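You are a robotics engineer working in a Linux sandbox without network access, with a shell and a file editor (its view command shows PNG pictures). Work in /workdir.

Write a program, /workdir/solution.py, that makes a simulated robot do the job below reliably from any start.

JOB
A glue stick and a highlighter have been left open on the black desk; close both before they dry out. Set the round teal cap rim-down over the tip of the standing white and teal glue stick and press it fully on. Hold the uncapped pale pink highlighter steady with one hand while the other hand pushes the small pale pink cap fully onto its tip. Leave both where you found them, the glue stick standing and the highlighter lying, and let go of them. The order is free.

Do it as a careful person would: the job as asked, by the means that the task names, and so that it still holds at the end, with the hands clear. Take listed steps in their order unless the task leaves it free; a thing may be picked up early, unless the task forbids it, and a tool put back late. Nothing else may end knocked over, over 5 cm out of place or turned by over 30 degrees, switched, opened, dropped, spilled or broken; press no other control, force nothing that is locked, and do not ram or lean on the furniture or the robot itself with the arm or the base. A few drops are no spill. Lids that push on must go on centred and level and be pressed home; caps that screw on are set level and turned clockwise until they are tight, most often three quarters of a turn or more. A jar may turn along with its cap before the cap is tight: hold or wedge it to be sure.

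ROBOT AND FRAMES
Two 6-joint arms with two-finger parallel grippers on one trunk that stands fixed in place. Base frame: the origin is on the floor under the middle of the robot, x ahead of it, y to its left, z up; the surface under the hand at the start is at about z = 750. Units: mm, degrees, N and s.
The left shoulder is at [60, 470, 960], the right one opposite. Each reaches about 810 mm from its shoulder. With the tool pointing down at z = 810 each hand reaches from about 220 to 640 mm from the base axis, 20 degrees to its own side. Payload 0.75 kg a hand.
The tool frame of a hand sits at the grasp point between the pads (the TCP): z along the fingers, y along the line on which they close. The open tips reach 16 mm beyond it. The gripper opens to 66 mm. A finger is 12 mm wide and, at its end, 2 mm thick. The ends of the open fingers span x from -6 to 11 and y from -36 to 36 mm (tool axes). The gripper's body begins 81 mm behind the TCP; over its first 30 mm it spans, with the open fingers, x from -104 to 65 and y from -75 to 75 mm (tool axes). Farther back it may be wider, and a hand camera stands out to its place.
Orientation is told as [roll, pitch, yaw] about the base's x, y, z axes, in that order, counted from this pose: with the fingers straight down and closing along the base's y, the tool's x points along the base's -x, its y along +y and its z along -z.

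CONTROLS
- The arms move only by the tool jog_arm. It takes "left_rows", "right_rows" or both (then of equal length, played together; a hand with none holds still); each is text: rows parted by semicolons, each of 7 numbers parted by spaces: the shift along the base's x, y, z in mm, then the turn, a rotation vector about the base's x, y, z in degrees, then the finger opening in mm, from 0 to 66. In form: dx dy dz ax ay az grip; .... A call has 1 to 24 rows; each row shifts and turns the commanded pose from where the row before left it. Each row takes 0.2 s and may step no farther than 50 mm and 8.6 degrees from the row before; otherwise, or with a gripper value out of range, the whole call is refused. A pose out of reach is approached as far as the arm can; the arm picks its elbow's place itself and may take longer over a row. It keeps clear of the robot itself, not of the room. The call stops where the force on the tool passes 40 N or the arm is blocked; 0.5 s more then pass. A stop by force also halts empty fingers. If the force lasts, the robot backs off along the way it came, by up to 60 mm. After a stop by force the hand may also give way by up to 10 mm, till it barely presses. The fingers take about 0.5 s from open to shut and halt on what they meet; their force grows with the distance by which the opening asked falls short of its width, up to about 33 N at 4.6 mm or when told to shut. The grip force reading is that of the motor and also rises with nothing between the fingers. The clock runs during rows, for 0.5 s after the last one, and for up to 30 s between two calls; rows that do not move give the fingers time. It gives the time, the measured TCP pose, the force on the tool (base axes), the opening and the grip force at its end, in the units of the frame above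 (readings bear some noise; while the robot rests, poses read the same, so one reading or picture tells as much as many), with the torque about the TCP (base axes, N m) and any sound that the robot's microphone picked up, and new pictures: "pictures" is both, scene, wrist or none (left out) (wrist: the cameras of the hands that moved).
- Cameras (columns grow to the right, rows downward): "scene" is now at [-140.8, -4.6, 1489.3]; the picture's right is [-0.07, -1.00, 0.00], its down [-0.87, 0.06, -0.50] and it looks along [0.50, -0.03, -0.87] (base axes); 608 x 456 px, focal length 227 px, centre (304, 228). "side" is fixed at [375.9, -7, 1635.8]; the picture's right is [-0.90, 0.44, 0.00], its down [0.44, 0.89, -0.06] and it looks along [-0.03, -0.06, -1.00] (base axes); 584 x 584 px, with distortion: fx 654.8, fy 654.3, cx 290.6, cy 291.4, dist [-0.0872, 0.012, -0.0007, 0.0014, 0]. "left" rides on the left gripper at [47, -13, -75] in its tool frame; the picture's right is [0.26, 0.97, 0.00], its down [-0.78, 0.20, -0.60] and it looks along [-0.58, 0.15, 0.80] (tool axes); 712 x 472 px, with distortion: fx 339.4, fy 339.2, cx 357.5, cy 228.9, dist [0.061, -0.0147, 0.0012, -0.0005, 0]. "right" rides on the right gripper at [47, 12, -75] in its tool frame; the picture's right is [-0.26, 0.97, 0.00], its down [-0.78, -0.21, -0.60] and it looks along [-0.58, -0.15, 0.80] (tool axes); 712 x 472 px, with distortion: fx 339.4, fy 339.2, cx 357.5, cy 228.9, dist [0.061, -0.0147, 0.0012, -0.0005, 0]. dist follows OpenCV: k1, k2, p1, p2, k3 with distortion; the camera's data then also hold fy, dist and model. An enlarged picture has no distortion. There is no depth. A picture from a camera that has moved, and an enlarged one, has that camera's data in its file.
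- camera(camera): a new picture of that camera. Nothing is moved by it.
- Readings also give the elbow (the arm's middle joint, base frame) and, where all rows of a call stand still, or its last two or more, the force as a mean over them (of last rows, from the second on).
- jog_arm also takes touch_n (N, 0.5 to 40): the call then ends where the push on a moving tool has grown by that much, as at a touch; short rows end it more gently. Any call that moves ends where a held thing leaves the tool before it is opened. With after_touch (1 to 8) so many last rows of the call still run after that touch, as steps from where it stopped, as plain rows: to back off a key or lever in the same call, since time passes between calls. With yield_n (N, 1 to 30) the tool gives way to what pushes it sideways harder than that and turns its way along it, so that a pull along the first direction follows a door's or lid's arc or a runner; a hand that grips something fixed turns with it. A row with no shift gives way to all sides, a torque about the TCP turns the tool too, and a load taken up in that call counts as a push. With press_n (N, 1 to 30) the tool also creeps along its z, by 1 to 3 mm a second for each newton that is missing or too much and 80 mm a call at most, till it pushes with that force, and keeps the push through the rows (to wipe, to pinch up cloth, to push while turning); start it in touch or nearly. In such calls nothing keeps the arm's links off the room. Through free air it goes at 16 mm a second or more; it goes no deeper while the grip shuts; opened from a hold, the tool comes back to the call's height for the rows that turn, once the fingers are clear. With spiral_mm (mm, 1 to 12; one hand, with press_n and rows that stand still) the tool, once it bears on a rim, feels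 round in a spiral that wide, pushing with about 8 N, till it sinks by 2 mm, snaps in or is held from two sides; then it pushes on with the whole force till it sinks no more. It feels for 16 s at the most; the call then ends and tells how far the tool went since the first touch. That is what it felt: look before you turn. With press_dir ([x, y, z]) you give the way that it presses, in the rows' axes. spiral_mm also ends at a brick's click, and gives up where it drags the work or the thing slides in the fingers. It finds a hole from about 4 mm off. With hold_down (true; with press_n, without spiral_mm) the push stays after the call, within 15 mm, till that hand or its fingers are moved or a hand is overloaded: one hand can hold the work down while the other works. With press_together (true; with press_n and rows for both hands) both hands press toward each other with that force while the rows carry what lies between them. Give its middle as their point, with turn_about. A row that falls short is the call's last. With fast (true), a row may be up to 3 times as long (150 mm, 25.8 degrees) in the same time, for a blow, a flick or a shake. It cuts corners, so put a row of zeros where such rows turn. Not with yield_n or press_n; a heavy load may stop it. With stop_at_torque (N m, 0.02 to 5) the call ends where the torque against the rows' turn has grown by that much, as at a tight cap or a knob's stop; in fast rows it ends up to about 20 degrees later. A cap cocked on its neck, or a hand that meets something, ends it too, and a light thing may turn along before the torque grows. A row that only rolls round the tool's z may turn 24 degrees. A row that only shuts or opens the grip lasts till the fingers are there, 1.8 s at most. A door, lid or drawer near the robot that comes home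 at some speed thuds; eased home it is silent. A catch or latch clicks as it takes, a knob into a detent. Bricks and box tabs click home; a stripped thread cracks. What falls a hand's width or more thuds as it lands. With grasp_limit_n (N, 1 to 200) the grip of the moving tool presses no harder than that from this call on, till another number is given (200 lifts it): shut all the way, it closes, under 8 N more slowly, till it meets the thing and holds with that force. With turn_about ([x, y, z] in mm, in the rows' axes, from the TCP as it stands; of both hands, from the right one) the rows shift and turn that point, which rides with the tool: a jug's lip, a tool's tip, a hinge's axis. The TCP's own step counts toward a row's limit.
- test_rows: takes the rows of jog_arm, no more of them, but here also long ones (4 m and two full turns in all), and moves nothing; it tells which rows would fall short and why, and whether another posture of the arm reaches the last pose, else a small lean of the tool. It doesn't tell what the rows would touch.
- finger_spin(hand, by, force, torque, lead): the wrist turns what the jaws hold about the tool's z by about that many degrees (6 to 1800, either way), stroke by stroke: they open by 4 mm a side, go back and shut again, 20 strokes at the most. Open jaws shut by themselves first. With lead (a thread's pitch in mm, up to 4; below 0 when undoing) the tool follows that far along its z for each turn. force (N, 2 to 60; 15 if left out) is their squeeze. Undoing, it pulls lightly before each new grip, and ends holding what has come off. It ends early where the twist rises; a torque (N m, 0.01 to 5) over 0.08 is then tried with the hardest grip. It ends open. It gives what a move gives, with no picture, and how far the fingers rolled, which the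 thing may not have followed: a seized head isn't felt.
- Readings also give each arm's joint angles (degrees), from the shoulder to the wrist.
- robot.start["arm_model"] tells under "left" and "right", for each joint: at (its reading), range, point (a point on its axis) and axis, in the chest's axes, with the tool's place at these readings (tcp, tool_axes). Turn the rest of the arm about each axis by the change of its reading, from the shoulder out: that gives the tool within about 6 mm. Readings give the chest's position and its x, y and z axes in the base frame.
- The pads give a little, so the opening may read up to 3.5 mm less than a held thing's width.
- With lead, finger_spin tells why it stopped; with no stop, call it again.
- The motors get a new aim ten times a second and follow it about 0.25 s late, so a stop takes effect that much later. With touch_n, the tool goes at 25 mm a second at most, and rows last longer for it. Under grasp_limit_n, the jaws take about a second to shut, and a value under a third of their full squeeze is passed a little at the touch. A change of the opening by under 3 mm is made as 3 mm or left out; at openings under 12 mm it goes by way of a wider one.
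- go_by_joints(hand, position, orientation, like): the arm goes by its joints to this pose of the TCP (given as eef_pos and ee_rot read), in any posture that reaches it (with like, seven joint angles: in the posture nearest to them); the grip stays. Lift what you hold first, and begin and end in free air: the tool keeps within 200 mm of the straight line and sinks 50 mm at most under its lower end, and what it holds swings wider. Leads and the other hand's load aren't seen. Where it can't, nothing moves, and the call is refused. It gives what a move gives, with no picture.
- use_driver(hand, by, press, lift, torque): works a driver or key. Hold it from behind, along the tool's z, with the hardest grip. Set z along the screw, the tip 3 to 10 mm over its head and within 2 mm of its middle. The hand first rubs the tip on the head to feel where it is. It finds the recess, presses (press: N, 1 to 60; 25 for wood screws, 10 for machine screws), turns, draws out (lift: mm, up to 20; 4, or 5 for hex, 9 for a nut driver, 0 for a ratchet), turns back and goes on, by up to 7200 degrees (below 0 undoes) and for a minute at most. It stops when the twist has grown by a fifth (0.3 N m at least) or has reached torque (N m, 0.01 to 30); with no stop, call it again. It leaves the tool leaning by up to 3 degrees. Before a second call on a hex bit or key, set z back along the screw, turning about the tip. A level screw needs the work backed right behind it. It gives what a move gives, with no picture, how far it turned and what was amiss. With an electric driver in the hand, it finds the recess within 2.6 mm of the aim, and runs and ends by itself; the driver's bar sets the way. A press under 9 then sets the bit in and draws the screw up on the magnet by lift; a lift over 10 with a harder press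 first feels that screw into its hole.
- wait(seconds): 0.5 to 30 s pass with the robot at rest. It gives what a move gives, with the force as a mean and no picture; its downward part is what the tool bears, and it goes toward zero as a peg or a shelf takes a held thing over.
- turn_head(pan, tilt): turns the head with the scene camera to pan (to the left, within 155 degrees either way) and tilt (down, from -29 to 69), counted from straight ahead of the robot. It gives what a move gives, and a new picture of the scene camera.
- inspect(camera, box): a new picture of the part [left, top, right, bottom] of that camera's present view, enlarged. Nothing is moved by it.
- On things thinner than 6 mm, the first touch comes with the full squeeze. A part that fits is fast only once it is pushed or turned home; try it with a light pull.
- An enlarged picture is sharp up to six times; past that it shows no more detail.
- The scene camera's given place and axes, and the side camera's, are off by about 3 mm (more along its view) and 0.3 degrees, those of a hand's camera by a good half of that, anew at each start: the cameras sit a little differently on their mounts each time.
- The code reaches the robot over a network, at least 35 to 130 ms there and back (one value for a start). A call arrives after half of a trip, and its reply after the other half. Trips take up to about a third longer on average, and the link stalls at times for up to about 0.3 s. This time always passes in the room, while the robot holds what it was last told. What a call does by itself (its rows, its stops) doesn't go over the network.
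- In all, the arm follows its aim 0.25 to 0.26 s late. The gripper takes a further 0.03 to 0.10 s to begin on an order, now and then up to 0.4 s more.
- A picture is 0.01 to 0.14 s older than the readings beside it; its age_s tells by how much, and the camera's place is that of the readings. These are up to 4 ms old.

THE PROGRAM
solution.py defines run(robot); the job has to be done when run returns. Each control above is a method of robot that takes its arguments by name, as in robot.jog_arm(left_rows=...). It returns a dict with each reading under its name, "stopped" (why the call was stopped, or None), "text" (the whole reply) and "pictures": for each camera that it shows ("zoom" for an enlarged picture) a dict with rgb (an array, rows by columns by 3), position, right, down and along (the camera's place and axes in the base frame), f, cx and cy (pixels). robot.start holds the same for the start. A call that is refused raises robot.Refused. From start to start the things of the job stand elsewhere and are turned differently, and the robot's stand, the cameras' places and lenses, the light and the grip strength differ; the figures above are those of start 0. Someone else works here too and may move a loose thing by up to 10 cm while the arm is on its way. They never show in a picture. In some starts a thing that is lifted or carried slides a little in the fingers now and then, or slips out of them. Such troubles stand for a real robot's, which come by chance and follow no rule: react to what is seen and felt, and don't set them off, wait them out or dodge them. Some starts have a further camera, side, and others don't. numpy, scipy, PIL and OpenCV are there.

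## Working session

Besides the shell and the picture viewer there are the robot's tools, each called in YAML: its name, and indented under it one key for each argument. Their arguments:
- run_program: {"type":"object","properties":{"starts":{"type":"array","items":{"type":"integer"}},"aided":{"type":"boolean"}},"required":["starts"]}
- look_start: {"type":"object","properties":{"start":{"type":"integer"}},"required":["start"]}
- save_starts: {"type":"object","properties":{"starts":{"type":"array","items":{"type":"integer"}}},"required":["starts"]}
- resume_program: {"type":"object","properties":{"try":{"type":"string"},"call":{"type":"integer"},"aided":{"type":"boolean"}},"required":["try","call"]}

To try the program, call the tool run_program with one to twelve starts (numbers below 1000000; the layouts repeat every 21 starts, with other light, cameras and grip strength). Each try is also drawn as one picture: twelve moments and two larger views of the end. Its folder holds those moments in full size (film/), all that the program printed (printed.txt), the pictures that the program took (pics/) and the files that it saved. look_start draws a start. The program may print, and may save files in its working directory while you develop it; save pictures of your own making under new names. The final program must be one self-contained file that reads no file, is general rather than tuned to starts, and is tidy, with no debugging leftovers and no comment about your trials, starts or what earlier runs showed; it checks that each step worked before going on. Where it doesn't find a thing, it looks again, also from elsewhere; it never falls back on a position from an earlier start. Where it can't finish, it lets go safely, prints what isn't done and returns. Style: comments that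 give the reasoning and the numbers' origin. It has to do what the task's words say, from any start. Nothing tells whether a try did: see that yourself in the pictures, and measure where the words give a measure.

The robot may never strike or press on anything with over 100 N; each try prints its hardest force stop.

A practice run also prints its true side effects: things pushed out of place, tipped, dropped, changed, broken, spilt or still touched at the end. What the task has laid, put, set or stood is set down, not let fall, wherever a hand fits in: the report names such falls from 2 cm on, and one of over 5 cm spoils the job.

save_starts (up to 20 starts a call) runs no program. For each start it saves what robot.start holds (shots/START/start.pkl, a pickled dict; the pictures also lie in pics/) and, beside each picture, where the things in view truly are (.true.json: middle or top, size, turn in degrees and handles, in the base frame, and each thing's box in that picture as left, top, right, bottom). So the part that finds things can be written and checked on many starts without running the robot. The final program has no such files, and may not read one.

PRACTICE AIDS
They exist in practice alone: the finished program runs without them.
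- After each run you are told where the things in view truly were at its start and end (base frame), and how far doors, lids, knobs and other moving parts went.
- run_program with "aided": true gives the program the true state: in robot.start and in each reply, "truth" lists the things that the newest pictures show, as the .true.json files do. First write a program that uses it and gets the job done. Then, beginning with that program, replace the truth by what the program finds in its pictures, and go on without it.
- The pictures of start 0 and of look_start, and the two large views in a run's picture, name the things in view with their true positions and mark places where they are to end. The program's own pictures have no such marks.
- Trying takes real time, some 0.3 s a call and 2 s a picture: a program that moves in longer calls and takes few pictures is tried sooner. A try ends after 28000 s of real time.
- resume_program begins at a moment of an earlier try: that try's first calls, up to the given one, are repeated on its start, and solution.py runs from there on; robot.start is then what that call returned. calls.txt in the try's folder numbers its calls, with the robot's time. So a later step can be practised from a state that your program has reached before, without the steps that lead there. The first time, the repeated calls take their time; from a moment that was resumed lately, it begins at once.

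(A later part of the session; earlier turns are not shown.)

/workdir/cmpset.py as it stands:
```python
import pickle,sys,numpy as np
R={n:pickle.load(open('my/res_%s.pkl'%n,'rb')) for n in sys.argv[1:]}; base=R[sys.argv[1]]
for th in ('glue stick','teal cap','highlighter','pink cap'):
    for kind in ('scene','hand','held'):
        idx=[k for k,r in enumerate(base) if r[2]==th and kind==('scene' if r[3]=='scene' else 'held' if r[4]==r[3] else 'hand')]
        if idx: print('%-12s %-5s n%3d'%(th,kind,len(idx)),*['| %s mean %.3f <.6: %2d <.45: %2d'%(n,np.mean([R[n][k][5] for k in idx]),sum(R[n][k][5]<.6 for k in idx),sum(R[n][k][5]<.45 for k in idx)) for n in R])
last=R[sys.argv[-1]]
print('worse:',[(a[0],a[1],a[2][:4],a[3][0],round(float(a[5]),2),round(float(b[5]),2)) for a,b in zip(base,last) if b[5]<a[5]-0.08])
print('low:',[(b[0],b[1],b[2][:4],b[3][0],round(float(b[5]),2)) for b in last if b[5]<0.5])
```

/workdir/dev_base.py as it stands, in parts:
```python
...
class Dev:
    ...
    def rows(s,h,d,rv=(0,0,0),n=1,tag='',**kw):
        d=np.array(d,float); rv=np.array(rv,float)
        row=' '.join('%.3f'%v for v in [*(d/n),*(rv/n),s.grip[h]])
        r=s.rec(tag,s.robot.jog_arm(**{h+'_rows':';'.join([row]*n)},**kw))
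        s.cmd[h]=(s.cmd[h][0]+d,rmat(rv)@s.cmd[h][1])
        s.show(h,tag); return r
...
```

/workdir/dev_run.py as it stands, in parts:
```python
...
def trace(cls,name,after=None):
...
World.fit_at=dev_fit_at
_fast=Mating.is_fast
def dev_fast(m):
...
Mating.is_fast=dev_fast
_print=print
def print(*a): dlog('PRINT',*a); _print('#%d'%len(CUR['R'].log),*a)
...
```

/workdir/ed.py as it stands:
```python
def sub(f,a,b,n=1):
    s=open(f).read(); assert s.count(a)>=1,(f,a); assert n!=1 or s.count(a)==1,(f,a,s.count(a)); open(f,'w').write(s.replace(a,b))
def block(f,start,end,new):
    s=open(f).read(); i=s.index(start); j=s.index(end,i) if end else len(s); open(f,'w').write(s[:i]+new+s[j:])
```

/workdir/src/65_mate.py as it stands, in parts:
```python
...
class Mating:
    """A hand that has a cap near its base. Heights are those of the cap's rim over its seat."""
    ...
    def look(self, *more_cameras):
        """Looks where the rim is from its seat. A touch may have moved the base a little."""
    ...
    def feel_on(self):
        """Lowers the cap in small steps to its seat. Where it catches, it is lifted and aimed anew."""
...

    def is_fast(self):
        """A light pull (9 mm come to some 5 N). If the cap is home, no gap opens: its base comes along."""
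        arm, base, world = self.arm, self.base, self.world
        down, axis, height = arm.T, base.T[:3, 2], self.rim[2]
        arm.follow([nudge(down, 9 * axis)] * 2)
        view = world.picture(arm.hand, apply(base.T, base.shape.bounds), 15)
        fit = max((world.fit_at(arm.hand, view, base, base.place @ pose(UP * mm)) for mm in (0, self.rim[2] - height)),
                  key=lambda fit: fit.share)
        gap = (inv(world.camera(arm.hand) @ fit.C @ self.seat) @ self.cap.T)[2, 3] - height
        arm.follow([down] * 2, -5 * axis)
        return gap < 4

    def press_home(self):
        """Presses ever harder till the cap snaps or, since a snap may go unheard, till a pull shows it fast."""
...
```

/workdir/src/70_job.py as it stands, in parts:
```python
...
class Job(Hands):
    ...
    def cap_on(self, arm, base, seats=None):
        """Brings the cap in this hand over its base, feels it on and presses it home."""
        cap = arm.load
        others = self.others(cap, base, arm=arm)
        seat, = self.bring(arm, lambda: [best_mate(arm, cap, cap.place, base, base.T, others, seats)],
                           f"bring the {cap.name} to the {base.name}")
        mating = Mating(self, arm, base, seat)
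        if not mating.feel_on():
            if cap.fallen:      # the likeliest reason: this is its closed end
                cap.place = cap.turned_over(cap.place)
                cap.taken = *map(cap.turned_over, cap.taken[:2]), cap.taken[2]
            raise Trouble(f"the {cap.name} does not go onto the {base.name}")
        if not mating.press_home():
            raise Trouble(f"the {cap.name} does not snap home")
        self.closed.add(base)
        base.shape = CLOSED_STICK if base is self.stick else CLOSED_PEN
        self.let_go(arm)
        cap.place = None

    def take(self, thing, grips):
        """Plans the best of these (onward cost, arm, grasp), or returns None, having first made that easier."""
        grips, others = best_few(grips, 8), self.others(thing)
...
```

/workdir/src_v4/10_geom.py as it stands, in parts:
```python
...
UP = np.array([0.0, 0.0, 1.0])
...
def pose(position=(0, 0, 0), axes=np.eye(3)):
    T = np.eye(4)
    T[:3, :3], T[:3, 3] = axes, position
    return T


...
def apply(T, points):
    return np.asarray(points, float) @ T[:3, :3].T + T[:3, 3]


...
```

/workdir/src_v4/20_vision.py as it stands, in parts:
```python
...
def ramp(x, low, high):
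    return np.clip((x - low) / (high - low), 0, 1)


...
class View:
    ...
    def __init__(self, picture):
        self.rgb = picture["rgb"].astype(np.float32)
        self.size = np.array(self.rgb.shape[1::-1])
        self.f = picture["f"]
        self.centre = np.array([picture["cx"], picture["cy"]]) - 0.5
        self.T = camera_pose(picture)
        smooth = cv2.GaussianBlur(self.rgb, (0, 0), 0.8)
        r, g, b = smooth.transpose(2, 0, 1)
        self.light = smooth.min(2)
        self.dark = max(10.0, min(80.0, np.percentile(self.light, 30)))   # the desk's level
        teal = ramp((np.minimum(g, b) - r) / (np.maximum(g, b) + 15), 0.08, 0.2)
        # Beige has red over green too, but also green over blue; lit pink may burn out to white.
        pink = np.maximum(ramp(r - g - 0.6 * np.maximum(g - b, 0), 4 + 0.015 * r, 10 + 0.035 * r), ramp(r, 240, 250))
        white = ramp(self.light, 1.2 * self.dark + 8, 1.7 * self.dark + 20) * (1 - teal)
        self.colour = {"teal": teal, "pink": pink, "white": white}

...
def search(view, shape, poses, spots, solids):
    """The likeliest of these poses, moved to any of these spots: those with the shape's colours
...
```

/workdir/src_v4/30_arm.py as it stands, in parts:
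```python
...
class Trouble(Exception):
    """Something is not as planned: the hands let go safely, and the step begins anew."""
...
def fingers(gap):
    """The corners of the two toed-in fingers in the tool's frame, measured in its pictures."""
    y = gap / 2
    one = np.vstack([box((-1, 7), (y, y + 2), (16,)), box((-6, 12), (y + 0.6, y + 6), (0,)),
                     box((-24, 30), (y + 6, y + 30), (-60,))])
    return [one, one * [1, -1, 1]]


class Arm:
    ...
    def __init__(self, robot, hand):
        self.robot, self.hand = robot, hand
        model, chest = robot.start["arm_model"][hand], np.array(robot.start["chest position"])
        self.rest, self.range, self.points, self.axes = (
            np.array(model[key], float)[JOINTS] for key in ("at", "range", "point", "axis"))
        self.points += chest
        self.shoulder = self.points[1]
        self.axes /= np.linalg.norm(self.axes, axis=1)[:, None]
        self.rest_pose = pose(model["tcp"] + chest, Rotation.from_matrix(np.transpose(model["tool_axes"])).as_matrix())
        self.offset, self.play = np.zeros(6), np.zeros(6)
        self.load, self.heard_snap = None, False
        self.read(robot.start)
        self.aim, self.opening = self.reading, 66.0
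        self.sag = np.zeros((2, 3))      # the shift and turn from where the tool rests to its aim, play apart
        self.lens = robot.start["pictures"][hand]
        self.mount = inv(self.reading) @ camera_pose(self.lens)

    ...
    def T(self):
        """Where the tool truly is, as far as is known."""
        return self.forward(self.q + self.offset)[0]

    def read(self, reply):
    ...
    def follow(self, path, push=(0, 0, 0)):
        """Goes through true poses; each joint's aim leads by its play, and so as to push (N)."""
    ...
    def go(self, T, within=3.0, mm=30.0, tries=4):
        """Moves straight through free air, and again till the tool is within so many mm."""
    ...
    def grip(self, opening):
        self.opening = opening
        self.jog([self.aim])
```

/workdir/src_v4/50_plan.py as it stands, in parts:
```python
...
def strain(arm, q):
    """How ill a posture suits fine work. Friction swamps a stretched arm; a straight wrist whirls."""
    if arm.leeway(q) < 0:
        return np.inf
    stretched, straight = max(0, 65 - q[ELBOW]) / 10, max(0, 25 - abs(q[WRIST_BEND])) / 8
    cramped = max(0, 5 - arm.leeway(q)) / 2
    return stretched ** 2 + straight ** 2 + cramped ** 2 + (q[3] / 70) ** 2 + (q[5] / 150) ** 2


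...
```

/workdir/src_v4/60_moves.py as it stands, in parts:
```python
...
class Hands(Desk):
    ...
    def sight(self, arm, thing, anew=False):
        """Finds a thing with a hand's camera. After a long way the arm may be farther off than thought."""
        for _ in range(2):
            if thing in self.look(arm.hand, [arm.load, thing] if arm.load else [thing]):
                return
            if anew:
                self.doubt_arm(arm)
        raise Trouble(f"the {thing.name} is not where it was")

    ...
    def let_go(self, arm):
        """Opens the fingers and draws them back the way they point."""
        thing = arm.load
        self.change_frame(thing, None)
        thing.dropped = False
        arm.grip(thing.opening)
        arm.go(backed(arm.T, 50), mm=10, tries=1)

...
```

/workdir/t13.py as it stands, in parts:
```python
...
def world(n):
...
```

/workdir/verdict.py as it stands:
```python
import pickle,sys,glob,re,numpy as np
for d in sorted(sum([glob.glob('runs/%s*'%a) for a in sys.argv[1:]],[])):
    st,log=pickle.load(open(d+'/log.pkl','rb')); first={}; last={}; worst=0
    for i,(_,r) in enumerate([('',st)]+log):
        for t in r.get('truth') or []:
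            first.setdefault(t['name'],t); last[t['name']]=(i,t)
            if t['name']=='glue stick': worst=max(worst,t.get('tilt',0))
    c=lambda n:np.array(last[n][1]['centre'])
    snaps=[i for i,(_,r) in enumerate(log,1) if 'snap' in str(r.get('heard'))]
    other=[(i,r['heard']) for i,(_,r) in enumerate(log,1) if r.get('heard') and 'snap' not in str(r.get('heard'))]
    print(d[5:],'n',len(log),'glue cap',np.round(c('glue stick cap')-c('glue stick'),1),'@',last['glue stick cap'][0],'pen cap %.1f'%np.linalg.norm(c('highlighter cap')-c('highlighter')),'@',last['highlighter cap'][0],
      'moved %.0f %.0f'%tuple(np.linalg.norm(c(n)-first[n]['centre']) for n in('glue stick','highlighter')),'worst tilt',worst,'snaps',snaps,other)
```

View /workdir/my/a.png

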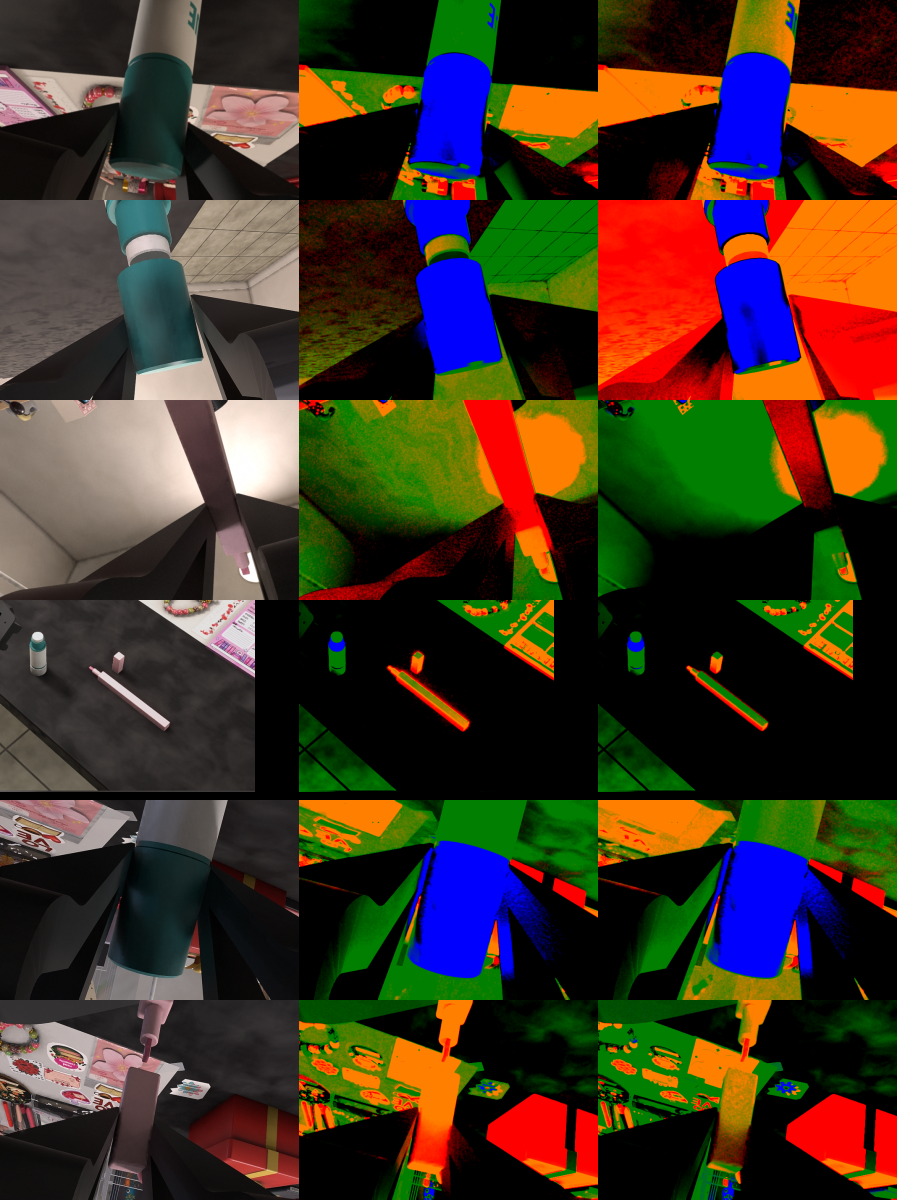

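```bash
cd /workdir && python3 - <<'EOF'
from ed import *
block('evalset.py',"        if name!='old':","        r,g,b=smooth",'''        if name!='old':
            top=smooth.max(2); level=np.percentile(top,{'w3':25,'w4':35,'w5':25,'w6':15}[name]); tint=np.median(smooth[top<=level][::7],0)+3
            tint=np.clip(tint/tint.mean(),0.88,1.12)
            lo,hi=(1.5,2.5) if name!='w5' else (1.3,2.0)
            smooth=smooth/(1+(tint-1)*(1-ramp(top,lo*self.dark+5,hi*self.dark+15))[...,None])
''')
EOF
(OMP_NUM_THREADS=1 python3 evalset.py w3 w4 & OMP_NUM_THREADS=1 python3 evalset.py w5 w6; wait); python3 cmpset.py old w4 w5 w6 w3
```

```text
glue stick   scene n 65 | old mean 0.853 <.6:  2 <.45:  2 | w4 mean 0.866 <.6:  2 <.45:  2 | w5 mean 0.864 <.6:  2 <.45:  2 | w6 mean 0.867 <.6:  2 <.45:  2 | w3 mean 0.866 <.6:  2 <.45:  2
glue stick   hand  n161 | old mean 0.927 <.6:  0 <.45:  0 | w4 mean 0.928 <.6:  0 <.45:  0 | w5 mean 0.928 <.6:  0 <.45:  0 | w6 mean 0.929 <.6:  0 <.45:  0 | w3 mean 0.929 <.6:  0 <.45:  0
glue stick   held  n  1 | old mean 0.931 <.6:  0 <.45:  0 | w4 mean 0.931 <.6:  0 <.45:  0 | w5 mean 0.930 <.6:  0 <.45:  0 | w6 mean 0.930 <.6:  0 <.45:  0 | w3 mean 0.930 <.6:  0 <.45:  0
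teal cap     scene n 10 | old mean 0.957 <.6:  0 <.45:  0 | w4 mean 0.957 <.6:  0 <.45:  0 | w5 mean 0.957 <.6:  0 <.45:  0 | w6 mean 0.957 <.6:  0 <.45:  0 | w3 mean 0.957 <.6:  0 <.45:  0
teal cap     hand  n 36 | old mean 0.939 <.6:  1 <.45:  0 | w4 mean 0.942 <.6:  1 <.45:  0 | w5 mean 0.941 <.6:  1 <.45:  0 | w6 mean 0.943 <.6:  1 <.45:  0 | w3 mean 0.943 <.6:  1 <.45:  0
teal cap     held  n203 | old mean 0.733 <.6: 55 <.45:  3 | w4 mean 0.768 <.6: 15 <.45:  0 | w5 mean 0.763 <.6: 14 <.45:  0 | w6 mean 0.768 <.6: 14 <.45:  0 | w3 mean 0.769 <.6: 14 <.45:  0
highlighter  scene n 54 | old mean 0.913 <.6:  3 <.45:  3 | w4 mean 0.913 <.6:  3 <.45:  3 | w5 mean 0.914 <.6:  3 <.45:  3 | w6 mean 0.914 <.6:  3 <.45:  3 | w3 mean 0.914 <.6:  3 <.45:  3
highlighter  hand  n 97 | old mean 0.932 <.6:  0 <.45:  0 | w4 mean 0.932 <.6:  0 <.45:  0 | w5 mean 0.933 <.6:  0 <.45:  0 | w6 mean 0.931 <.6:  0 <.45:  0 | w3 mean 0.932 <.6:  0 <.45:  0
highlighter  held  n 27 | old mean 0.843 <.6:  3 <.45:  3 | w4 mean 0.820 <.6:  3 <.45:  3 | w5 mean 0.833 <.6:  3 <.45:  3 | w6 mean 0.821 <.6:  3 <.45:  3 | w3 mean 0.829 <.6:  3 <.45:  3
pink cap     scene n 53 | old mean 0.860 <.6:  6 <.45:  5 | w4 mean 0.855 <.6:  6 <.45:  5 | w5 mean 0.856 <.6:  6 <.45:  5 | w6 mean 0.857 <.6:  6 <.45:  5 | w3 mean 0.857 <.6:  6 <.45:  5
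pink cap     hand  n 73 | old mean 0.755 <.6: 26 <.45: 18 | w4 mean 0.906 <.6:  4 <.45:  0 | w5 mean 0.908 <.6:  4 <.45:  0 | w6 mean 0.906 <.6:  4 <.45:  0 | w3 mean 0.906 <.6:  4 <.45:  0
pink cap     held  n 64 | old mean 0.783 <.6:  5 <.45:  0 | w4 mean 0.771 <.6:  6 <.45:  0 | w5 mean 0.776 <.6:  6 <.45:  0 | w6 mean 0.774 <.6:  6 <.45:  0 | w3 mean 0.773 <.6:  6 <.45:  0
worse: [('023_start7', 92, 'pink', 's', 0.22, 0.0), ('025_start21', 95, 'teal', 'l', 0.86, 0.76)]
low: [('022_start7', 128, 'pink', 's', 0.42), ('022_start7', 169, 'pink', 's', 0.39), ('022_start7', 184, 'glue', 's', 0.26), ('022_start8', 213, 'high', 'r', 0.42), ('022_start9', 90, 'pink', 's', 0.0), ('022_start9', 111, 'pink', 's', 0.0), ('022_start9', 172, 'high', 's', 0.33), ('022_start9', 172, 'high', 's', 0.32), ('022_start9', 173, 'high', 'r', 0.43), ('023_start11', 317, 'pink', 'r', 0.46), ('023_start11', 317, 'pink', 'r', 0.47), ('023_start12', 135, 'high', 'r', 0.43), ('023_start7', 92, 'pink', 's', 0.0), ('025_start19', 45, 'glue', 's', 0.24), ('025_start25', 321, 'high', 's', 0.26), ('028_start30', 141, 'pink', 'l', 0.46)]
```

```bash
cd /workdir && python3 - <<'EOF'
from ed import *
f='src/20_vision.py'
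sub(f,'''        r, g, b = smooth.transpose(2, 0, 1)
        self.light = smooth.min(2)
        self.dark = max(10.0, min(80.0, np.percentile(self.light, 30)))   # the desk's level
''','''        self.light, peak = smooth.min(2), smooth.max(2)
        self.dark = max(10.0, min(80.0, np.percentile(self.light, 30)))      # the desk's level
        # The black desk and hands take a tint from the light, the camera and what lies near them.
        # It is taken out of the dark pixels only: the bright pink is too pale to bear that.
        tint = np.median(smooth[peak <= np.percentile(peak, 25)], 0) + 3
        tint = np.clip(tint / tint.mean() - 1, -0.12, 0.12)
        shade = 1 - ramp(peak, 1.3 * self.dark + 5, 2 * self.dark + 15)
        r, g, b = (smooth / (1 + tint * shade[..., None])).transpose(2, 0, 1)
''')
f='src/65_mate.py'
block(f,'    def is_fast(self):',None,'''    def press(self):
        """Presses ever harder till the cap snaps. From about 18 N on it would slide in a weak grip."""
        for newtons in (5, 9, 13, 17):
            if not self.arm.heard_snap:
                if self.look()[2] < -6:
                    raise Trouble(f"the {self.cap.name} is beside its seat")
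                self.arm.follow([self.aim(0)] * 2, -newtons * self.base.T[:3, 2])
        self.arm.follow([self.arm.T])

    def press_top(self):
        """With the cap let go, presses on its top with shut fingertips: till it snaps, or it must have."""
        arm, base, R = self.arm, self.base, self.arm.T[:3, :3]
        tip = min(fingers(0)[0] * [1, 0, 1] @ R.T, key=lambda corner: corner[2])

        def aim(height):
            return pose(apply(base.T, UP * (base.shape.z1 + height)) - tip, R)

        arm.grip(0)
        for height in (20, 12, 7):
            arm.go(aim(height), 1, 10)
            self.world.sight(arm, base)
        for newtons in (3, 9, 15, 20, 25):      # such caps take 25 N at the most
            if not arm.heard_snap:
                arm.follow([aim(0)] * 2, -newtons * base.T[:3, 2])
                if (arm.T - aim(0))[2, 3] < -7:
                    raise Trouble(f"the fingers slipped off the {self.cap.name}, which may not be home")
        arm.follow([arm.T])
        arm.go(aim(25), mm=10, tries=2)
        arm.grip(self.cap.opening)
''')
f='src/70_job.py'
sub(f,'''        if not mating.feel_on():
''','''        if not mating.feel_on():
            arm.failed_at.append(arm.q)
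''')
sub(f,'''        if not mating.press_home():
            raise Trouble(f"the {cap.name} does not snap home")
''','''        mating.press()
''')
sub(f,'''        self.let_go(arm)
        cap.place = None
''','''        self.let_go(arm)
        cap.place = None
        if not arm.heard_snap:      # it takes more force than the grip holds, or it went home unheard
            mating.press_top()
''')
sub('src/30_arm.py','''        self.load, self.heard_snap = None, False
''','''        self.load, self.heard_snap = None, False
        self.failed_at = []      # postures to shun: what failed there may well fail there again
''')
sub('src/50_plan.py','''    return stretched ** 2 + straight ** 2 + cramped ** 2 + (q[3] / 70) ** 2 + (q[5] / 150) ** 2
''','''    failures = sum(abs(q - posture).max() < 25 for posture in arm.failed_at)
    return stretched ** 2 + straight ** 2 + cramped ** 2 + (q[3] / 70) ** 2 + (q[5] / 150) ** 2 + 2 * failures
''')
sub('src/60_moves.py','''        raise Trouble(f"the {thing.name} is not where it was")''','''        arm.failed_at.append(arm.q)
        raise Trouble(f"the {thing.name} is not where it was")''')
s=open('dev_run.py').read()
i=s.index('_fast=Mating.is_fast'); j=s.index('_print=print'); s=s[:i]+"trace(Mating,'press_top'); trace(Mating,'press')\n"+s[j:]
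open('dev_run.py','w').write(s)
EOF
cat > dev_deaf.py <<'EOF'


# ---- dev: no press in the grip, so that the fingertips have to do it; they are deaf on every other cap
def dev_press(self): self.arm.follow([self.arm.T]); self.arm.heard_snap=False
Mating.press=dev_press
_top=Mating.press_top
def dev_top(self):
    arm=self.arm; follow=arm.follow; deaf=(int(abs(arm.rest.sum())*10)+(self.base is self.world.pen))%2
    def f(*a,**k):
        follow(*a,**k); 
        if deaf: arm.heard_snap=False
    arm.follow=f
    try: _top(self)
    finally: del arm.follow
Mating.press_top=dev_top
EOF
./build.sh dev_run.py dev_deaf.py && OMP_NUM_THREADS=1 python3 evalset.py src && python3 cmpset.py old w5 src | head -12
```

```text
1658 solution.py
glue stick   scene n 65 | old mean 0.853 <.6:  2 <.45:  2 | w5 mean 0.864 <.6:  2 <.45:  2 | src mean 0.864 <.6:  2 <.45:  2
glue stick   hand  n161 | old mean 0.927 <.6:  0 <.45:  0 | w5 mean 0.928 <.6:  0 <.45:  0 | src mean 0.928 <.6:  0 <.45:  0
glue stick   held  n  1 | old mean 0.931 <.6:  0 <.45:  0 | w5 mean 0.930 <.6:  0 <.45:  0 | src mean 0.930 <.6:  0 <.45:  0
teal cap     scene n 10 | old mean 0.957 <.6:  0 <.45:  0 | w5 mean 0.957 <.6:  0 <.45:  0 | src mean 0.957 <.6:  0 <.45:  0
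teal cap     hand  n 36 | old mean 0.939 <.6:  1 <.45:  0 | w5 mean 0.941 <.6:  1 <.45:  0 | src mean 0.941 <.6:  1 <.45:  0
teal cap     held  n203 | old mean 0.733 <.6: 55 <.45:  3 | w5 mean 0.763 <.6: 14 <.45:  0 | src mean 0.763 <.6: 14 <.45:  0
highlighter  scene n 54 | old mean 0.913 <.6:  3 <.45:  3 | w5 mean 0.914 <.6:  3 <.45:  3 | src mean 0.914 <.6:  3 <.45:  3
highlighter  hand  n 97 | old mean 0.932 <.6:  0 <.45:  0 | w5 mean 0.933 <.6:  0 <.45:  0 | src mean 0.933 <.6:  0 <.45:  0
highlighter  held  n 27 | old mean 0.843 <.6:  3 <.45:  3 | w5 mean 0.833 <.6:  3 <.45:  3 | src mean 0.833 <.6:  3 <.45:  3
pink cap     scene n 53 | old mean 0.860 <.6:  6 <.45:  5 | w5 mean 0.856 <.6:  6 <.45:  5 | src mean 0.856 <.6:  6 <.45:  5
pink cap     hand  n 73 | old mean 0.755 <.6: 26 <.45: 18 | w5 mean 0.908 <.6:  4 <.45:  0 | src mean 0.908 <.6:  4 <.45:  0
pink cap     held  n 64 | old mean 0.783 <.6:  5 <.45:  0 | w5 mean 0.776 <.6:  6 <.45:  0 | src mean 0.776 <.6:  6 <.45:  0
```

run_program:
  starts: [35,36,37,38,39]
  aided: true

```text
start 35: the program ran to its end; ended at 306 s after 295 calls; force stops 0; side effects: none; picture: runs/030_start35/film.png
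truly, at the start (base frame, mm): glue stick middle [387.0, -28.0, 791.0], turned 164.0 degrees; highlighter middle [329.0, -152.0, 756.0], turned -45.0 degrees; glue stick cap middle [488.0, 7.0, 767.0], turned -135.0 degrees; highlighter cap middle [382.0, -141.0, 768.0], turned -135.0 degrees; bead bracelet middle [520.0, -271.0, 755.0], turned -135.0 degrees; review notepad middle [443.0, -376.0, 752.0], turned -134.0 degrees; flower ruler middle [513.0, -337.0, 751.0], turned -134.0 degrees; reading sticker middle [574.0, -229.0, 750.0], turned -135.0 degrees; blossom note pack middle [626.0, -175.0, 751.0], turned -135.0 degrees; bouquet sticker middle [573.0, -312.0, 750.0], turned -135.0 degrees; chilli sticker sheet middle [367.0, -466.0, 750.0], its own corners [[345.0, -359.0, 750.0], [260.0, -448.0, 751.0], [389.0, -572.0, 750.0], [474.0, -483.0, 750.0]], 100% lying open; torn sticker middle [684.0, -86.0, 750.0], turned -123.0 degrees
truly, at the end (base frame, mm): glue stick middle [388.0, -27.0, 791.0], turned 164.0 degrees; highlighter middle [330.0, -149.0, 756.0], turned -45.0 degrees; review notepad middle [443.0, -376.0, 752.0], turned -134.0 degrees; chilli sticker sheet middle [367.0, -466.0, 750.0], its own corners [[345.0, -359.0, 750.0], [260.0, -448.0, 751.0], [389.0, -572.0, 750.0], [474.0, -483.0, 750.0]], 100% lying open; tube cap middle [351.0, -528.0, 764.0], turned 42.0 degrees; eye patch sachet middle [272.0, -534.0, 754.0], turned -130.0 degrees; flower ruler middle [513.0, -337.0, 751.0], turned -134.0 degrees; bead bracelet middle [520.0, -271.0, 755.0], turned -135.0 degrees; highlighter cap middle [380.0, -98.0, 756.0], turned -45.0 degrees; hand cream tube middle [388.0, -570.0, 760.0], turned 42.0 degrees; cushion sticker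 middle [511.0, -457.0, 750.0], turned -135.0 degrees; glue stick cap middle [388.0, -27.0, 830.0], turned -108.0 degrees; dark rose sticker middle [540.0, -419.0, 750.0], turned -135.0 degrees; bouquet sticker middle [573.0, -312.0, 750.0], turned -135.0 degrees; face mask sachet middle [216.0, -604.0, 751.0], turned -133.0 degrees; reading sticker middle [574.0, -229.0, 750.0], turned -135.0 degrees
truly, parts that move: ink pad lid turns from 0 (shut) to 180 (open) degrees: 180 at the start, 180 to 180 on the way, 180 at the end
real 461s cpu 87s

start 36: the program ran to its end; ended at 287 s after 293 calls; force stops 1, the hardest at 40 N; side effects: none; picture: runs/030_start36/film.png
truly, at the start (base frame, mm): glue stick middle [449.0, 107.0, 791.0], turned -169.0 degrees; highlighter middle [329.0, -81.0, 756.0], turned -45.0 degrees; highlighter cap middle [382.0, -71.0, 768.0], turned -135.0 degrees; bead bracelet middle [520.0, -200.0, 755.0], turned -135.0 degrees; glue stick cap middle [488.0, 78.0, 767.0], turned -135.0 degrees; review notepad middle [443.0, -305.0, 752.0], turned -134.0 degrees; flower ruler middle [513.0, -266.0, 751.0], turned -134.0 degrees; reading sticker middle [574.0, -158.0, 750.0], turned -135.0 degrees; bouquet sticker middle [573.0, -241.0, 750.0], turned -135.0 degrees; blossom note pack middle [626.0, -104.0, 751.0], turned -135.0 degrees; library card sticker middle [613.0, -203.0, 750.0], turned -135.0 degrees; chilli sticker sheet middle [367.0, -395.0, 750.0], its own corners [[345.0, -289.0, 750.0], [260.0, -377.0, 751.0], [389.0, -501.0, 750.0], [474.0, -413.0, 750.0]], 100% lying open; dark rose sticker middle [540.0, -349.0, 750.0], turned -135.0 degrees; cushion sticker middle [511.0, -387.0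, 750.0], turned -135.0 degrees; coffee sticker middle [669.0, -146.0, 751.0], turned -135.0 degrees; tube cap middle [351.0, -457.0, 764.0], turned 42.0 degrees
truly, at the end (base frame, mm): glue stick middle [450.0, 106.0, 791.0], turned -173.0 degrees; highlighter middle [331.0, -78.0, 756.0], turned -45.0 degrees; chilli sticker sheet middle [367.0, -395.0, 750.0], its own corners [[345.0, -289.0, 750.0], [260.0, -377.0, 751.0], [389.0, -501.0, 750.0], [474.0, -413.0, 750.0]], 100% lying open; tube cap middle [351.0, -457.0, 764.0], turned 42.0 degrees; review notepad middle [443.0, -305.0, 752.0], turned -134.0 degrees; eye patch sachet middle [272.0, -463.0, 754.0], turned -130.0 degrees; hand cream tube middle [388.0, -499.0, 760.0], turned 42.0 degrees; glue stick cap middle [450.0, 106.0, 830.0], turned -146.0 degrees; flower ruler middle [513.0, -266.0, 751.0], turned -134.0 degrees; cushion sticker middle [511.0, -387.0, 750.0], turned -135.0 degrees; face mask sachet middle [216.0, -533.0, 751.0], turned -133.0 degrees; lip mask sachet middle [359.0, -549.0, 752.0], turned -134.0 degrees; dark rose sticker middle [540.0, -349.0, 750.0], turned -135.0 degrees; bead bracelet middle [520.0, -200.0, 755.0], turned -135.0 degrees; index tab pack middle [487.0, -520.0, 751.0], turned -136.0 degrees; tweezer arm middle [538.0, -443.0, 754.0], turned to -0.0 degrees (shut 0.0, open 3.0)
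truly, parts that move: tweezer arm turns from 0 (shut) to 3 (open) degrees: -0 at the start, -0 to -0 on the way, -0 at the end
#263 Beginning anew: the left arm was stopped: stopped in row 2 (left hand): the force on the tool passed its limit at 40 N (the readings are from after the stop); the commanded pose is now the measured one.
real 505s cpu 128s

start 37: the program ran to its end; ended at 315 s after 355 calls; force stops 1, the hardest at 40 N; side effects: none; picture: runs/030_start37/film.png
truly, at the start (base frame, mm): glue stick middle [380.0, 44.0, 791.0], turned 20.0 degrees; highlighter middle [329.0, -81.0, 756.0], turned -45.0 degrees; highlighter cap middle [382.0, -71.0, 768.0], turned -135.0 degrees; bead bracelet middle [520.0, -200.0, 755.0], turned -135.0 degrees; review notepad middle [443.0, -305.0, 752.0], turned -134.0 degrees; flower ruler middle [513.0, -266.0, 751.0], turned -134.0 degrees; reading sticker middle [574.0, -158.0, 750.0], turned -135.0 degrees; bouquet sticker middle [573.0, -241.0, 750.0], turned -135.0 degrees; chilli sticker sheet middle [367.0, -395.0, 750.0], its own corners [[345.0, -289.0, 750.0], [260.0, -377.0, 751.0], [389.0, -501.0, 750.0], [474.0, -413.0, 750.0]], 100% lying open; library card sticker middle [613.0, -203.0, 750.0], turned -135.0 degrees; glue stick cap middle [488.0, 78.0, 767.0], turned -135.0 degrees; dark rose sticker middle [540.0, -349.0, 750.0], turned -135.0 degrees; blossom note pack middle [626.0, -104.0, 751.0], turned -135.0 degrees; cushion sticker middle [511.0, -387.0, 750.0], turned -135.0 degrees; tube cap middle [351.0, -457.0, 764.0], turned 42.0 degrees; book coaster middle [604.0, -346.0, 752.0], turned -135.0 degrees
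truly, at the end (base frame, mm): glue stick middle [381.0, 43.0, 791.0], turned 19.0 degrees; highlighter middle [330.0, -80.0, 756.0], turned -45.0 degrees; chilli sticker sheet middle [367.0, -395.0, 750.0], its own corners [[345.0, -289.0, 750.0], [260.0, -377.0, 751.0], [389.0, -501.0, 750.0], [474.0, -413.0, 750.0]], 100% lying open; tube cap middle [351.0, -457.0, 764.0], turned 42.0 degrees; eye patch sachet middle [272.0, -463.0, 754.0], turned -130.0 degrees; review notepad middle [443.0, -305.0, 752.0], turned -134.0 degrees; hand cream tube middle [388.0, -499.0, 760.0], turned 42.0 degrees; face mask sachet middle [216.0, -533.0, 751.0], turned -133.0 degrees; cushion sticker middle [511.0, -387.0, 750.0], turned -135.0 degrees; lip mask sachet middle [359.0, -549.0, 752.0], turned -134.0 degrees; flower ruler middle [513.0, -266.0, 751.0], turned -134.0 degrees; glue stick cap middle [381.0, 43.0, 830.0], turned -102.0 degrees; dark rose sticker middle [540.0, -349.0, 750.0], turned -135.0 degrees; bead bracelet middle [520.0, -200.0, 755.0], turned -135.0 degrees; index tab pack middle [487.0, -520.0, 751.0], turned -136.0 degrees; tweezer arm middle [538.0, -443.0, 754.0], turned to -0.0 degrees (shut 0.0, open 3.0)
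truly, parts that move: tweezer arm turns from 0 (shut) to 3 (open) degrees: -0 at the start, -0 to -0 on the way, -0 at the end; ink pad lid turns from 0 (shut) to 180 (open) degrees: 180 at the start, 180 to 180 on the way, 180 at the end
#86 Beginning anew: the glue stick is not where it was.
#324 Beginning anew: the left arm was stopped: stopped in row 2 (left hand): the force on the tool passed its limit at 40 N (the readings are from after the stop); the commanded pose is now the measured one.
real 492s cpu 77s

start 38: the program ran to its end; ended at 601 s after 669 calls; force stops 1, the hardest at 40 N; side effects: none; picture: runs/030_start38/film.png
truly, at the start (base frame, mm): glue stick middle [358.0, 13.0, 791.0], turned 108.0 degrees; highlighter middle [329.0, -81.0, 756.0], turned -45.0 degrees; highlighter cap middle [382.0, -71.0, 768.0], turned -135.0 degrees; bead bracelet middle [520.0, -200.0, 755.0], turned -135.0 degrees; review notepad middle [443.0, -305.0, 752.0], turned -134.0 degrees; flower ruler middle [513.0, -266.0, 751.0], turned -134.0 degrees; reading sticker middle [574.0, -158.0, 750.0], turned -135.0 degrees; bouquet sticker middle [573.0, -241.0, 750.0], turned -135.0 degrees; chilli sticker sheet middle [367.0, -395.0, 750.0], its own corners [[345.0, -289.0, 750.0], [260.0, -377.0, 751.0], [389.0, -501.0, 750.0], [474.0, -413.0, 750.0]], 100% lying open; library card sticker middle [613.0, -203.0, 750.0], turned -135.0 degrees; dark rose sticker middle [540.0, -349.0, 750.0], turned -135.0 degrees; cushion sticker middle [511.0, -387.0, 750.0], turned -135.0 degrees; blossom note pack middle [626.0, -104.0, 751.0], turned -135.0 degrees; glue stick cap middle [488.0, 78.0, 767.0], turned -135.0 degrees;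 tube cap middle [351.0, -457.0, 764.0], turned 42.0 degrees; book coaster middle [604.0, -346.0, 752.0], turned -135.0 degrees
truly, at the end (base frame, mm): glue stick middle [361.0, 15.0, 791.0], turned 118.0 degrees; highlighter middle [331.0, -77.0, 756.0], turned -45.0 degrees; chilli sticker sheet middle [367.0, -395.0, 750.0], its own corners [[345.0, -289.0, 750.0], [260.0, -377.0, 751.0], [389.0, -501.0, 750.0], [474.0, -413.0, 750.0]], 100% lying open; tube cap middle [351.0, -457.0, 764.0], turned 42.0 degrees; review notepad middle [443.0, -305.0, 752.0], turned -134.0 degrees; eye patch sachet middle [272.0, -463.0, 754.0], turned -130.0 degrees; hand cream tube middle [388.0, -499.0, 760.0], turned 42.0 degrees; flower ruler middle [513.0, -266.0, 751.0], turned -134.0 degrees; cushion sticker middle [511.0, -387.0, 750.0], turned -135.0 degrees; face mask sachet middle [216.0, -533.0, 751.0], turned -133.0 degrees; lip mask sachet middle [359.0, -549.0, 752.0], turned -134.0 degrees; dark rose sticker middle [540.0, -349.0, 750.0], turned -135.0 degrees; bead bracelet middle [520.0, -200.0, 755.0], turned -135.0 degrees; index tab pack middle [487.0, -520.0, 751.0], turned -136.0 degrees; tweezer arm middle [538.0, -443.0, 754.0], turned to -0.0 degrees (shut 0.0, open 3.0); glue stick cap middle [361.0, 15.0, 830.0], turned -134.0 degrees
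truly, parts that move: tweezer arm turns from 0 (shut) to 3 (open) degrees: -0 at the start, -0 to -0 on the way, -0 at the end; ink pad lid turns from 0 (shut) to 180 (open) degrees: 180 at the start, 180 to 180 on the way, 180 at the end
#208 Beginning anew: the glue stick is not where it was.
#470 Beginning anew: the highlighter slipped out of the right hand.
#637 Beginning anew: the left arm was stopped: stopped in row 2 (left hand): the force on the tool passed its limit at 40 N (the readings are from after the stop); the commanded pose is now the measured one.
real 928s cpu 155s

start 39: the program ran to its end; ended at 209 s after 234 calls; force stops 2, the hardest at 42 N; side effects: none; picture: runs/030_start39/film.png
truly, at the start (base frame, mm): glue stick middle [375.0, 18.0, 791.0], turned -151.0 degrees; highlighter middle [364.0, -116.0, 756.0], turned -45.0 degrees; glue stick cap middle [523.0, 43.0, 767.0], turned -135.0 degrees; highlighter cap middle [417.0, -106.0, 768.0], turned -135.0 degrees; review notepad middle [479.0, -340.0, 752.0], turned -134.0 degrees; bead bracelet middle [556.0, -236.0, 755.0], turned -135.0 degrees; flower ruler middle [548.0, -302.0, 751.0], turned -134.0 degrees; chilli sticker sheet middle [402.0, -430.0, 750.0], its own corners [[381.0, -324.0, 750.0], [295.0, -413.0, 751.0], [424.0, -537.0, 750.0], [510.0, -448.0, 750.0]], 100% lying open; reading sticker middle [610.0, -193.0, 750.0], turned -135.0 degrees
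truly, at the end (base frame, mm): glue stick middle [374.0, 20.0, 791.0], turned -150.0 degrees; highlighter middle [366.0, -115.0, 756.0], turned -45.0 degrees; chilli sticker sheet middle [402.0, -430.0, 750.0], its own corners [[381.0, -324.0, 750.0], [295.0, -413.0, 751.0], [424.0, -537.0, 750.0], [510.0, -448.0, 750.0]], 100% lying open; tube cap middle [387.0, -492.0, 764.0], turned 42.0 degrees; eye patch sachet middle [307.0, -498.0, 754.0], turned -130.0 degrees; review notepad middle [479.0, -340.0, 752.0], turned -134.0 degrees; hand cream tube middle [424.0, -534.0, 760.0], turned 42.0 degrees; face mask sachet middle [251.0, -568.0, 751.0], turned -133.0 degrees; flower ruler middle [548.0, -302.0, 751.0], turned -134.0 degrees; glue stick cap middle [374.0, 20.0, 830.0], turned -152.0 degrees; cushion sticker middle [547.0, -422.0, 750.0], turned -135.0 degrees; bead bracelet middle [556.0, -236.0, 755.0], turned -135.0 degrees; lip mask sachet middle [394.0, -584.0, 752.0], turned -134.0 degrees; dark rose sticker middle [576.0, -384.0, 750.0], turned -135.0 degrees; highlighter cap middle [418.0, -63.0, 756.0], turned 45.0 degrees; index tab pack middle [522.0, -556.0, 751.0], turned -136.0 degrees
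#86 Beginning anew: the left arm was stopped: stopped in row 2 (left hand): the force on the tool passed its limit at 42 N (the readings are from after the stop); the commanded pose is now the measured one.
#204 Beginning anew: the left arm was stopped: stopped in row 2 (left hand): the force on the tool passed its limit at 40 N (the readings are from after the stop); the commanded pose is now the measured one.
real 331s cpu 47s
```

```bash
cd /workdir; python3 verdict.py 030; cat > t40.py <<'EOF'
import re,sys,glob,numpy as np
def nums(s): return np.array([float(v) for v in re.findall(r'-?\d+\.?\d*',s)])
for d in sorted(sum([glob.glob('runs/%s*'%a) for a in sys.argv[1:]],[])):
    L=open(d+'/dev.txt').read().split('\n'); on=False
    for l in L:
        if '> press_top' in l: on=True; rows=[l.split()[0]]
        elif on and ('> travel' in l or 'PRINT' in l): on=False; print(d[5:],' '.join(rows),'TROUBLE'*('PRINT' in l))
        if not on: continue
        if '!!' in l: rows.append('SNAP' if 'snap' in l else 'STOP')
        m=re.search(r' (ok|NO) ([\d.]+) n',l)
        if m: rows.append(m.group(1)+m.group(2))
        if 'push [' in l: e=nums(l.split('err')[1]); F=nums(l.split(' F ')[1]); rows.append('| %d:F%d/%d xy%.0f z%.0f'%(-nums(l.split('push')[1])[2],F[2],np.hypot(*F[:2]),np.hypot(*e[:2]),e[2]))
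EOF
python3 t40.py 030
```

```text
030_start35 n 295 glue cap [ 0.  0. 39.] @ 295 pen cap 71.4 @ 295 moved 1 3 worst tilt 2 snaps [84, 265] []
030_start36 n 293 glue cap [ 0.  0. 39.] @ 293 pen cap 72.1 @ 288 moved 1 4 worst tilt 5 snaps [138, 260] []
030_start37 n 355 glue cap [ 0.  0. 39.] @ 355 pen cap 71.4 @ 350 moved 1 1 worst tilt 5 snaps [202, 321] []
030_start38 n 669 glue cap [ 0.  0. 39.] @ 669 pen cap 71.4 @ 664 moved 4 4 worst tilt 5 snaps [364, 636] []
030_start39 n 234 glue cap [ 0.  0. 39.] @ 234 pen cap 73.5 @ 234 moved 2 2 worst tilt 11 snaps [83] []
030_start35 #72 ok0.91 ok0.84 ok0.80 | 3:F12/3 xy1 z3 SNAP | 9:F19/17 xy3 z2 | 15:F24/20 xy4 z2 | 20:F32/18 xy4 z2 | 25:F36/3 xy5 z2 
030_start35 #249 ok0.71 ok0.72 ok0.72 | 3:F10/7 xy1 z2 SNAP | 9:F19/13 xy2 z-1 
030_start36 #121 ok0.96 ok0.82 ok0.84 | 3:F10/3 xy1 z3 SNAP | 9:F14/14 xy1 z2 | 15:F20/9 xy3 z2 | 20:F26/22 xy3 z2 | 25:F29/22 xy4 z1 
030_start36 #247 ok0.90 ok0.90 ok0.84 SNAP | 3:F10/17 xy2 z-2 | 9:F11/4 xy4 z-3 | 15:F21/11 xy5 z-5 STOP TROUBLE
030_start37 #184 ok0.87 NO0.44 ok0.74 ok0.87 | 3:F9/3 xy0 z2 | 9:F18/6 xy1 z1 SNAP | 15:F21/10 xy2 z0 
030_start37 #309 ok0.89 ok0.92 ok0.87 | 3:F13/13 xy1 z-1 SNAP | 9:F13/3 xy2 z-3 | 15:F21/21 xy3 z-3 | 20:F32/12 xy3 z-3 STOP TROUBLE
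030_start38 #348 ok0.83 ok0.86 ok0.86 | 3:F10/6 xy2 z-0 SNAP | 9:F10/12 xy1 z-1 
030_start38 #617 ok0.94 ok0.76 ok0.76 | 3:F5/2 xy2 z2 | 9:F15/6 xy2 z-2 SNAP | 15:F23/13 xy3 z-4 STOP TROUBLE
030_start39 #72 ok0.86 ok0.64 ok0.54 | 3:F10/7 xy2 z-0 SNAP | 9:F14/1 xy3 z-2 | 15:F22/7 xy3 z-2 | 20:F29/11 xy4 z-2 STOP TROUBLE
030_start39 #186 ok0.85 ok0.83 ok0.81 | 3:F9/7 xy1 z0 | 9:F11/0 xy3 z-5 | 15:F22/17 xy4 z-4 | 20:F29/15 xy5 z-5 STOP TROUBLE
```

```bash
cd /workdir && ls && wc -l src/*.py && cat build.sh
```

```text
__pycache__
b1.txt
b2.txt
bench.py
benchall.sh
build.sh
calib0.py
cmpset.py
dbg.py
dev_base.py
dev_deaf.py
dev_log.py
dev_move.py
dev_run.py
devlib.py
ed.py
evalset.py
exp.py
exp_pick.py
ls_truth.py
mkset.py
mont.py
my
pics
runs
shots
show.sh
showfits.py
showlog.py
solution.py
src
src_v1
src_v2
src_v3
src_v4
start0
t1.py
t10.py
t11.py
t12.py
t13.py
t14.py
t15.py
t16.py
t17.py
t18.py
t19.py
t2.py
t20.py
t21.py
t22.py
t23.py
t24.py
t25.py
t26.py
t27.py
t28.py
t29.py
t3.py
t30.py
t31.py
t32.py
t33.py
t34.py
t35.py
t36.py
t37.py
t38.py
t39.py
t4.py
t40.py
t5.py
t6.py
t7.py
t8.py
t9.py
verdict.py
vis_dev.py
   71 src/10_geom.py
  322 src/20_vision.py
  187 src/30_arm.py
  218 src/40_world.py
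  147 src/50_plan.py
  117 src/55_desk.py
  197 src/60_moves.py
   87 src/65_mate.py
  194 src/70_job.py
 1540 total
#!/bin/bash
# usage: build.sh [extra files]  -> solution.py
cd /workdir; cat src/*.py "$@" > solution.py; python3 -m py_compile solution.py && wc -l solution.py
```

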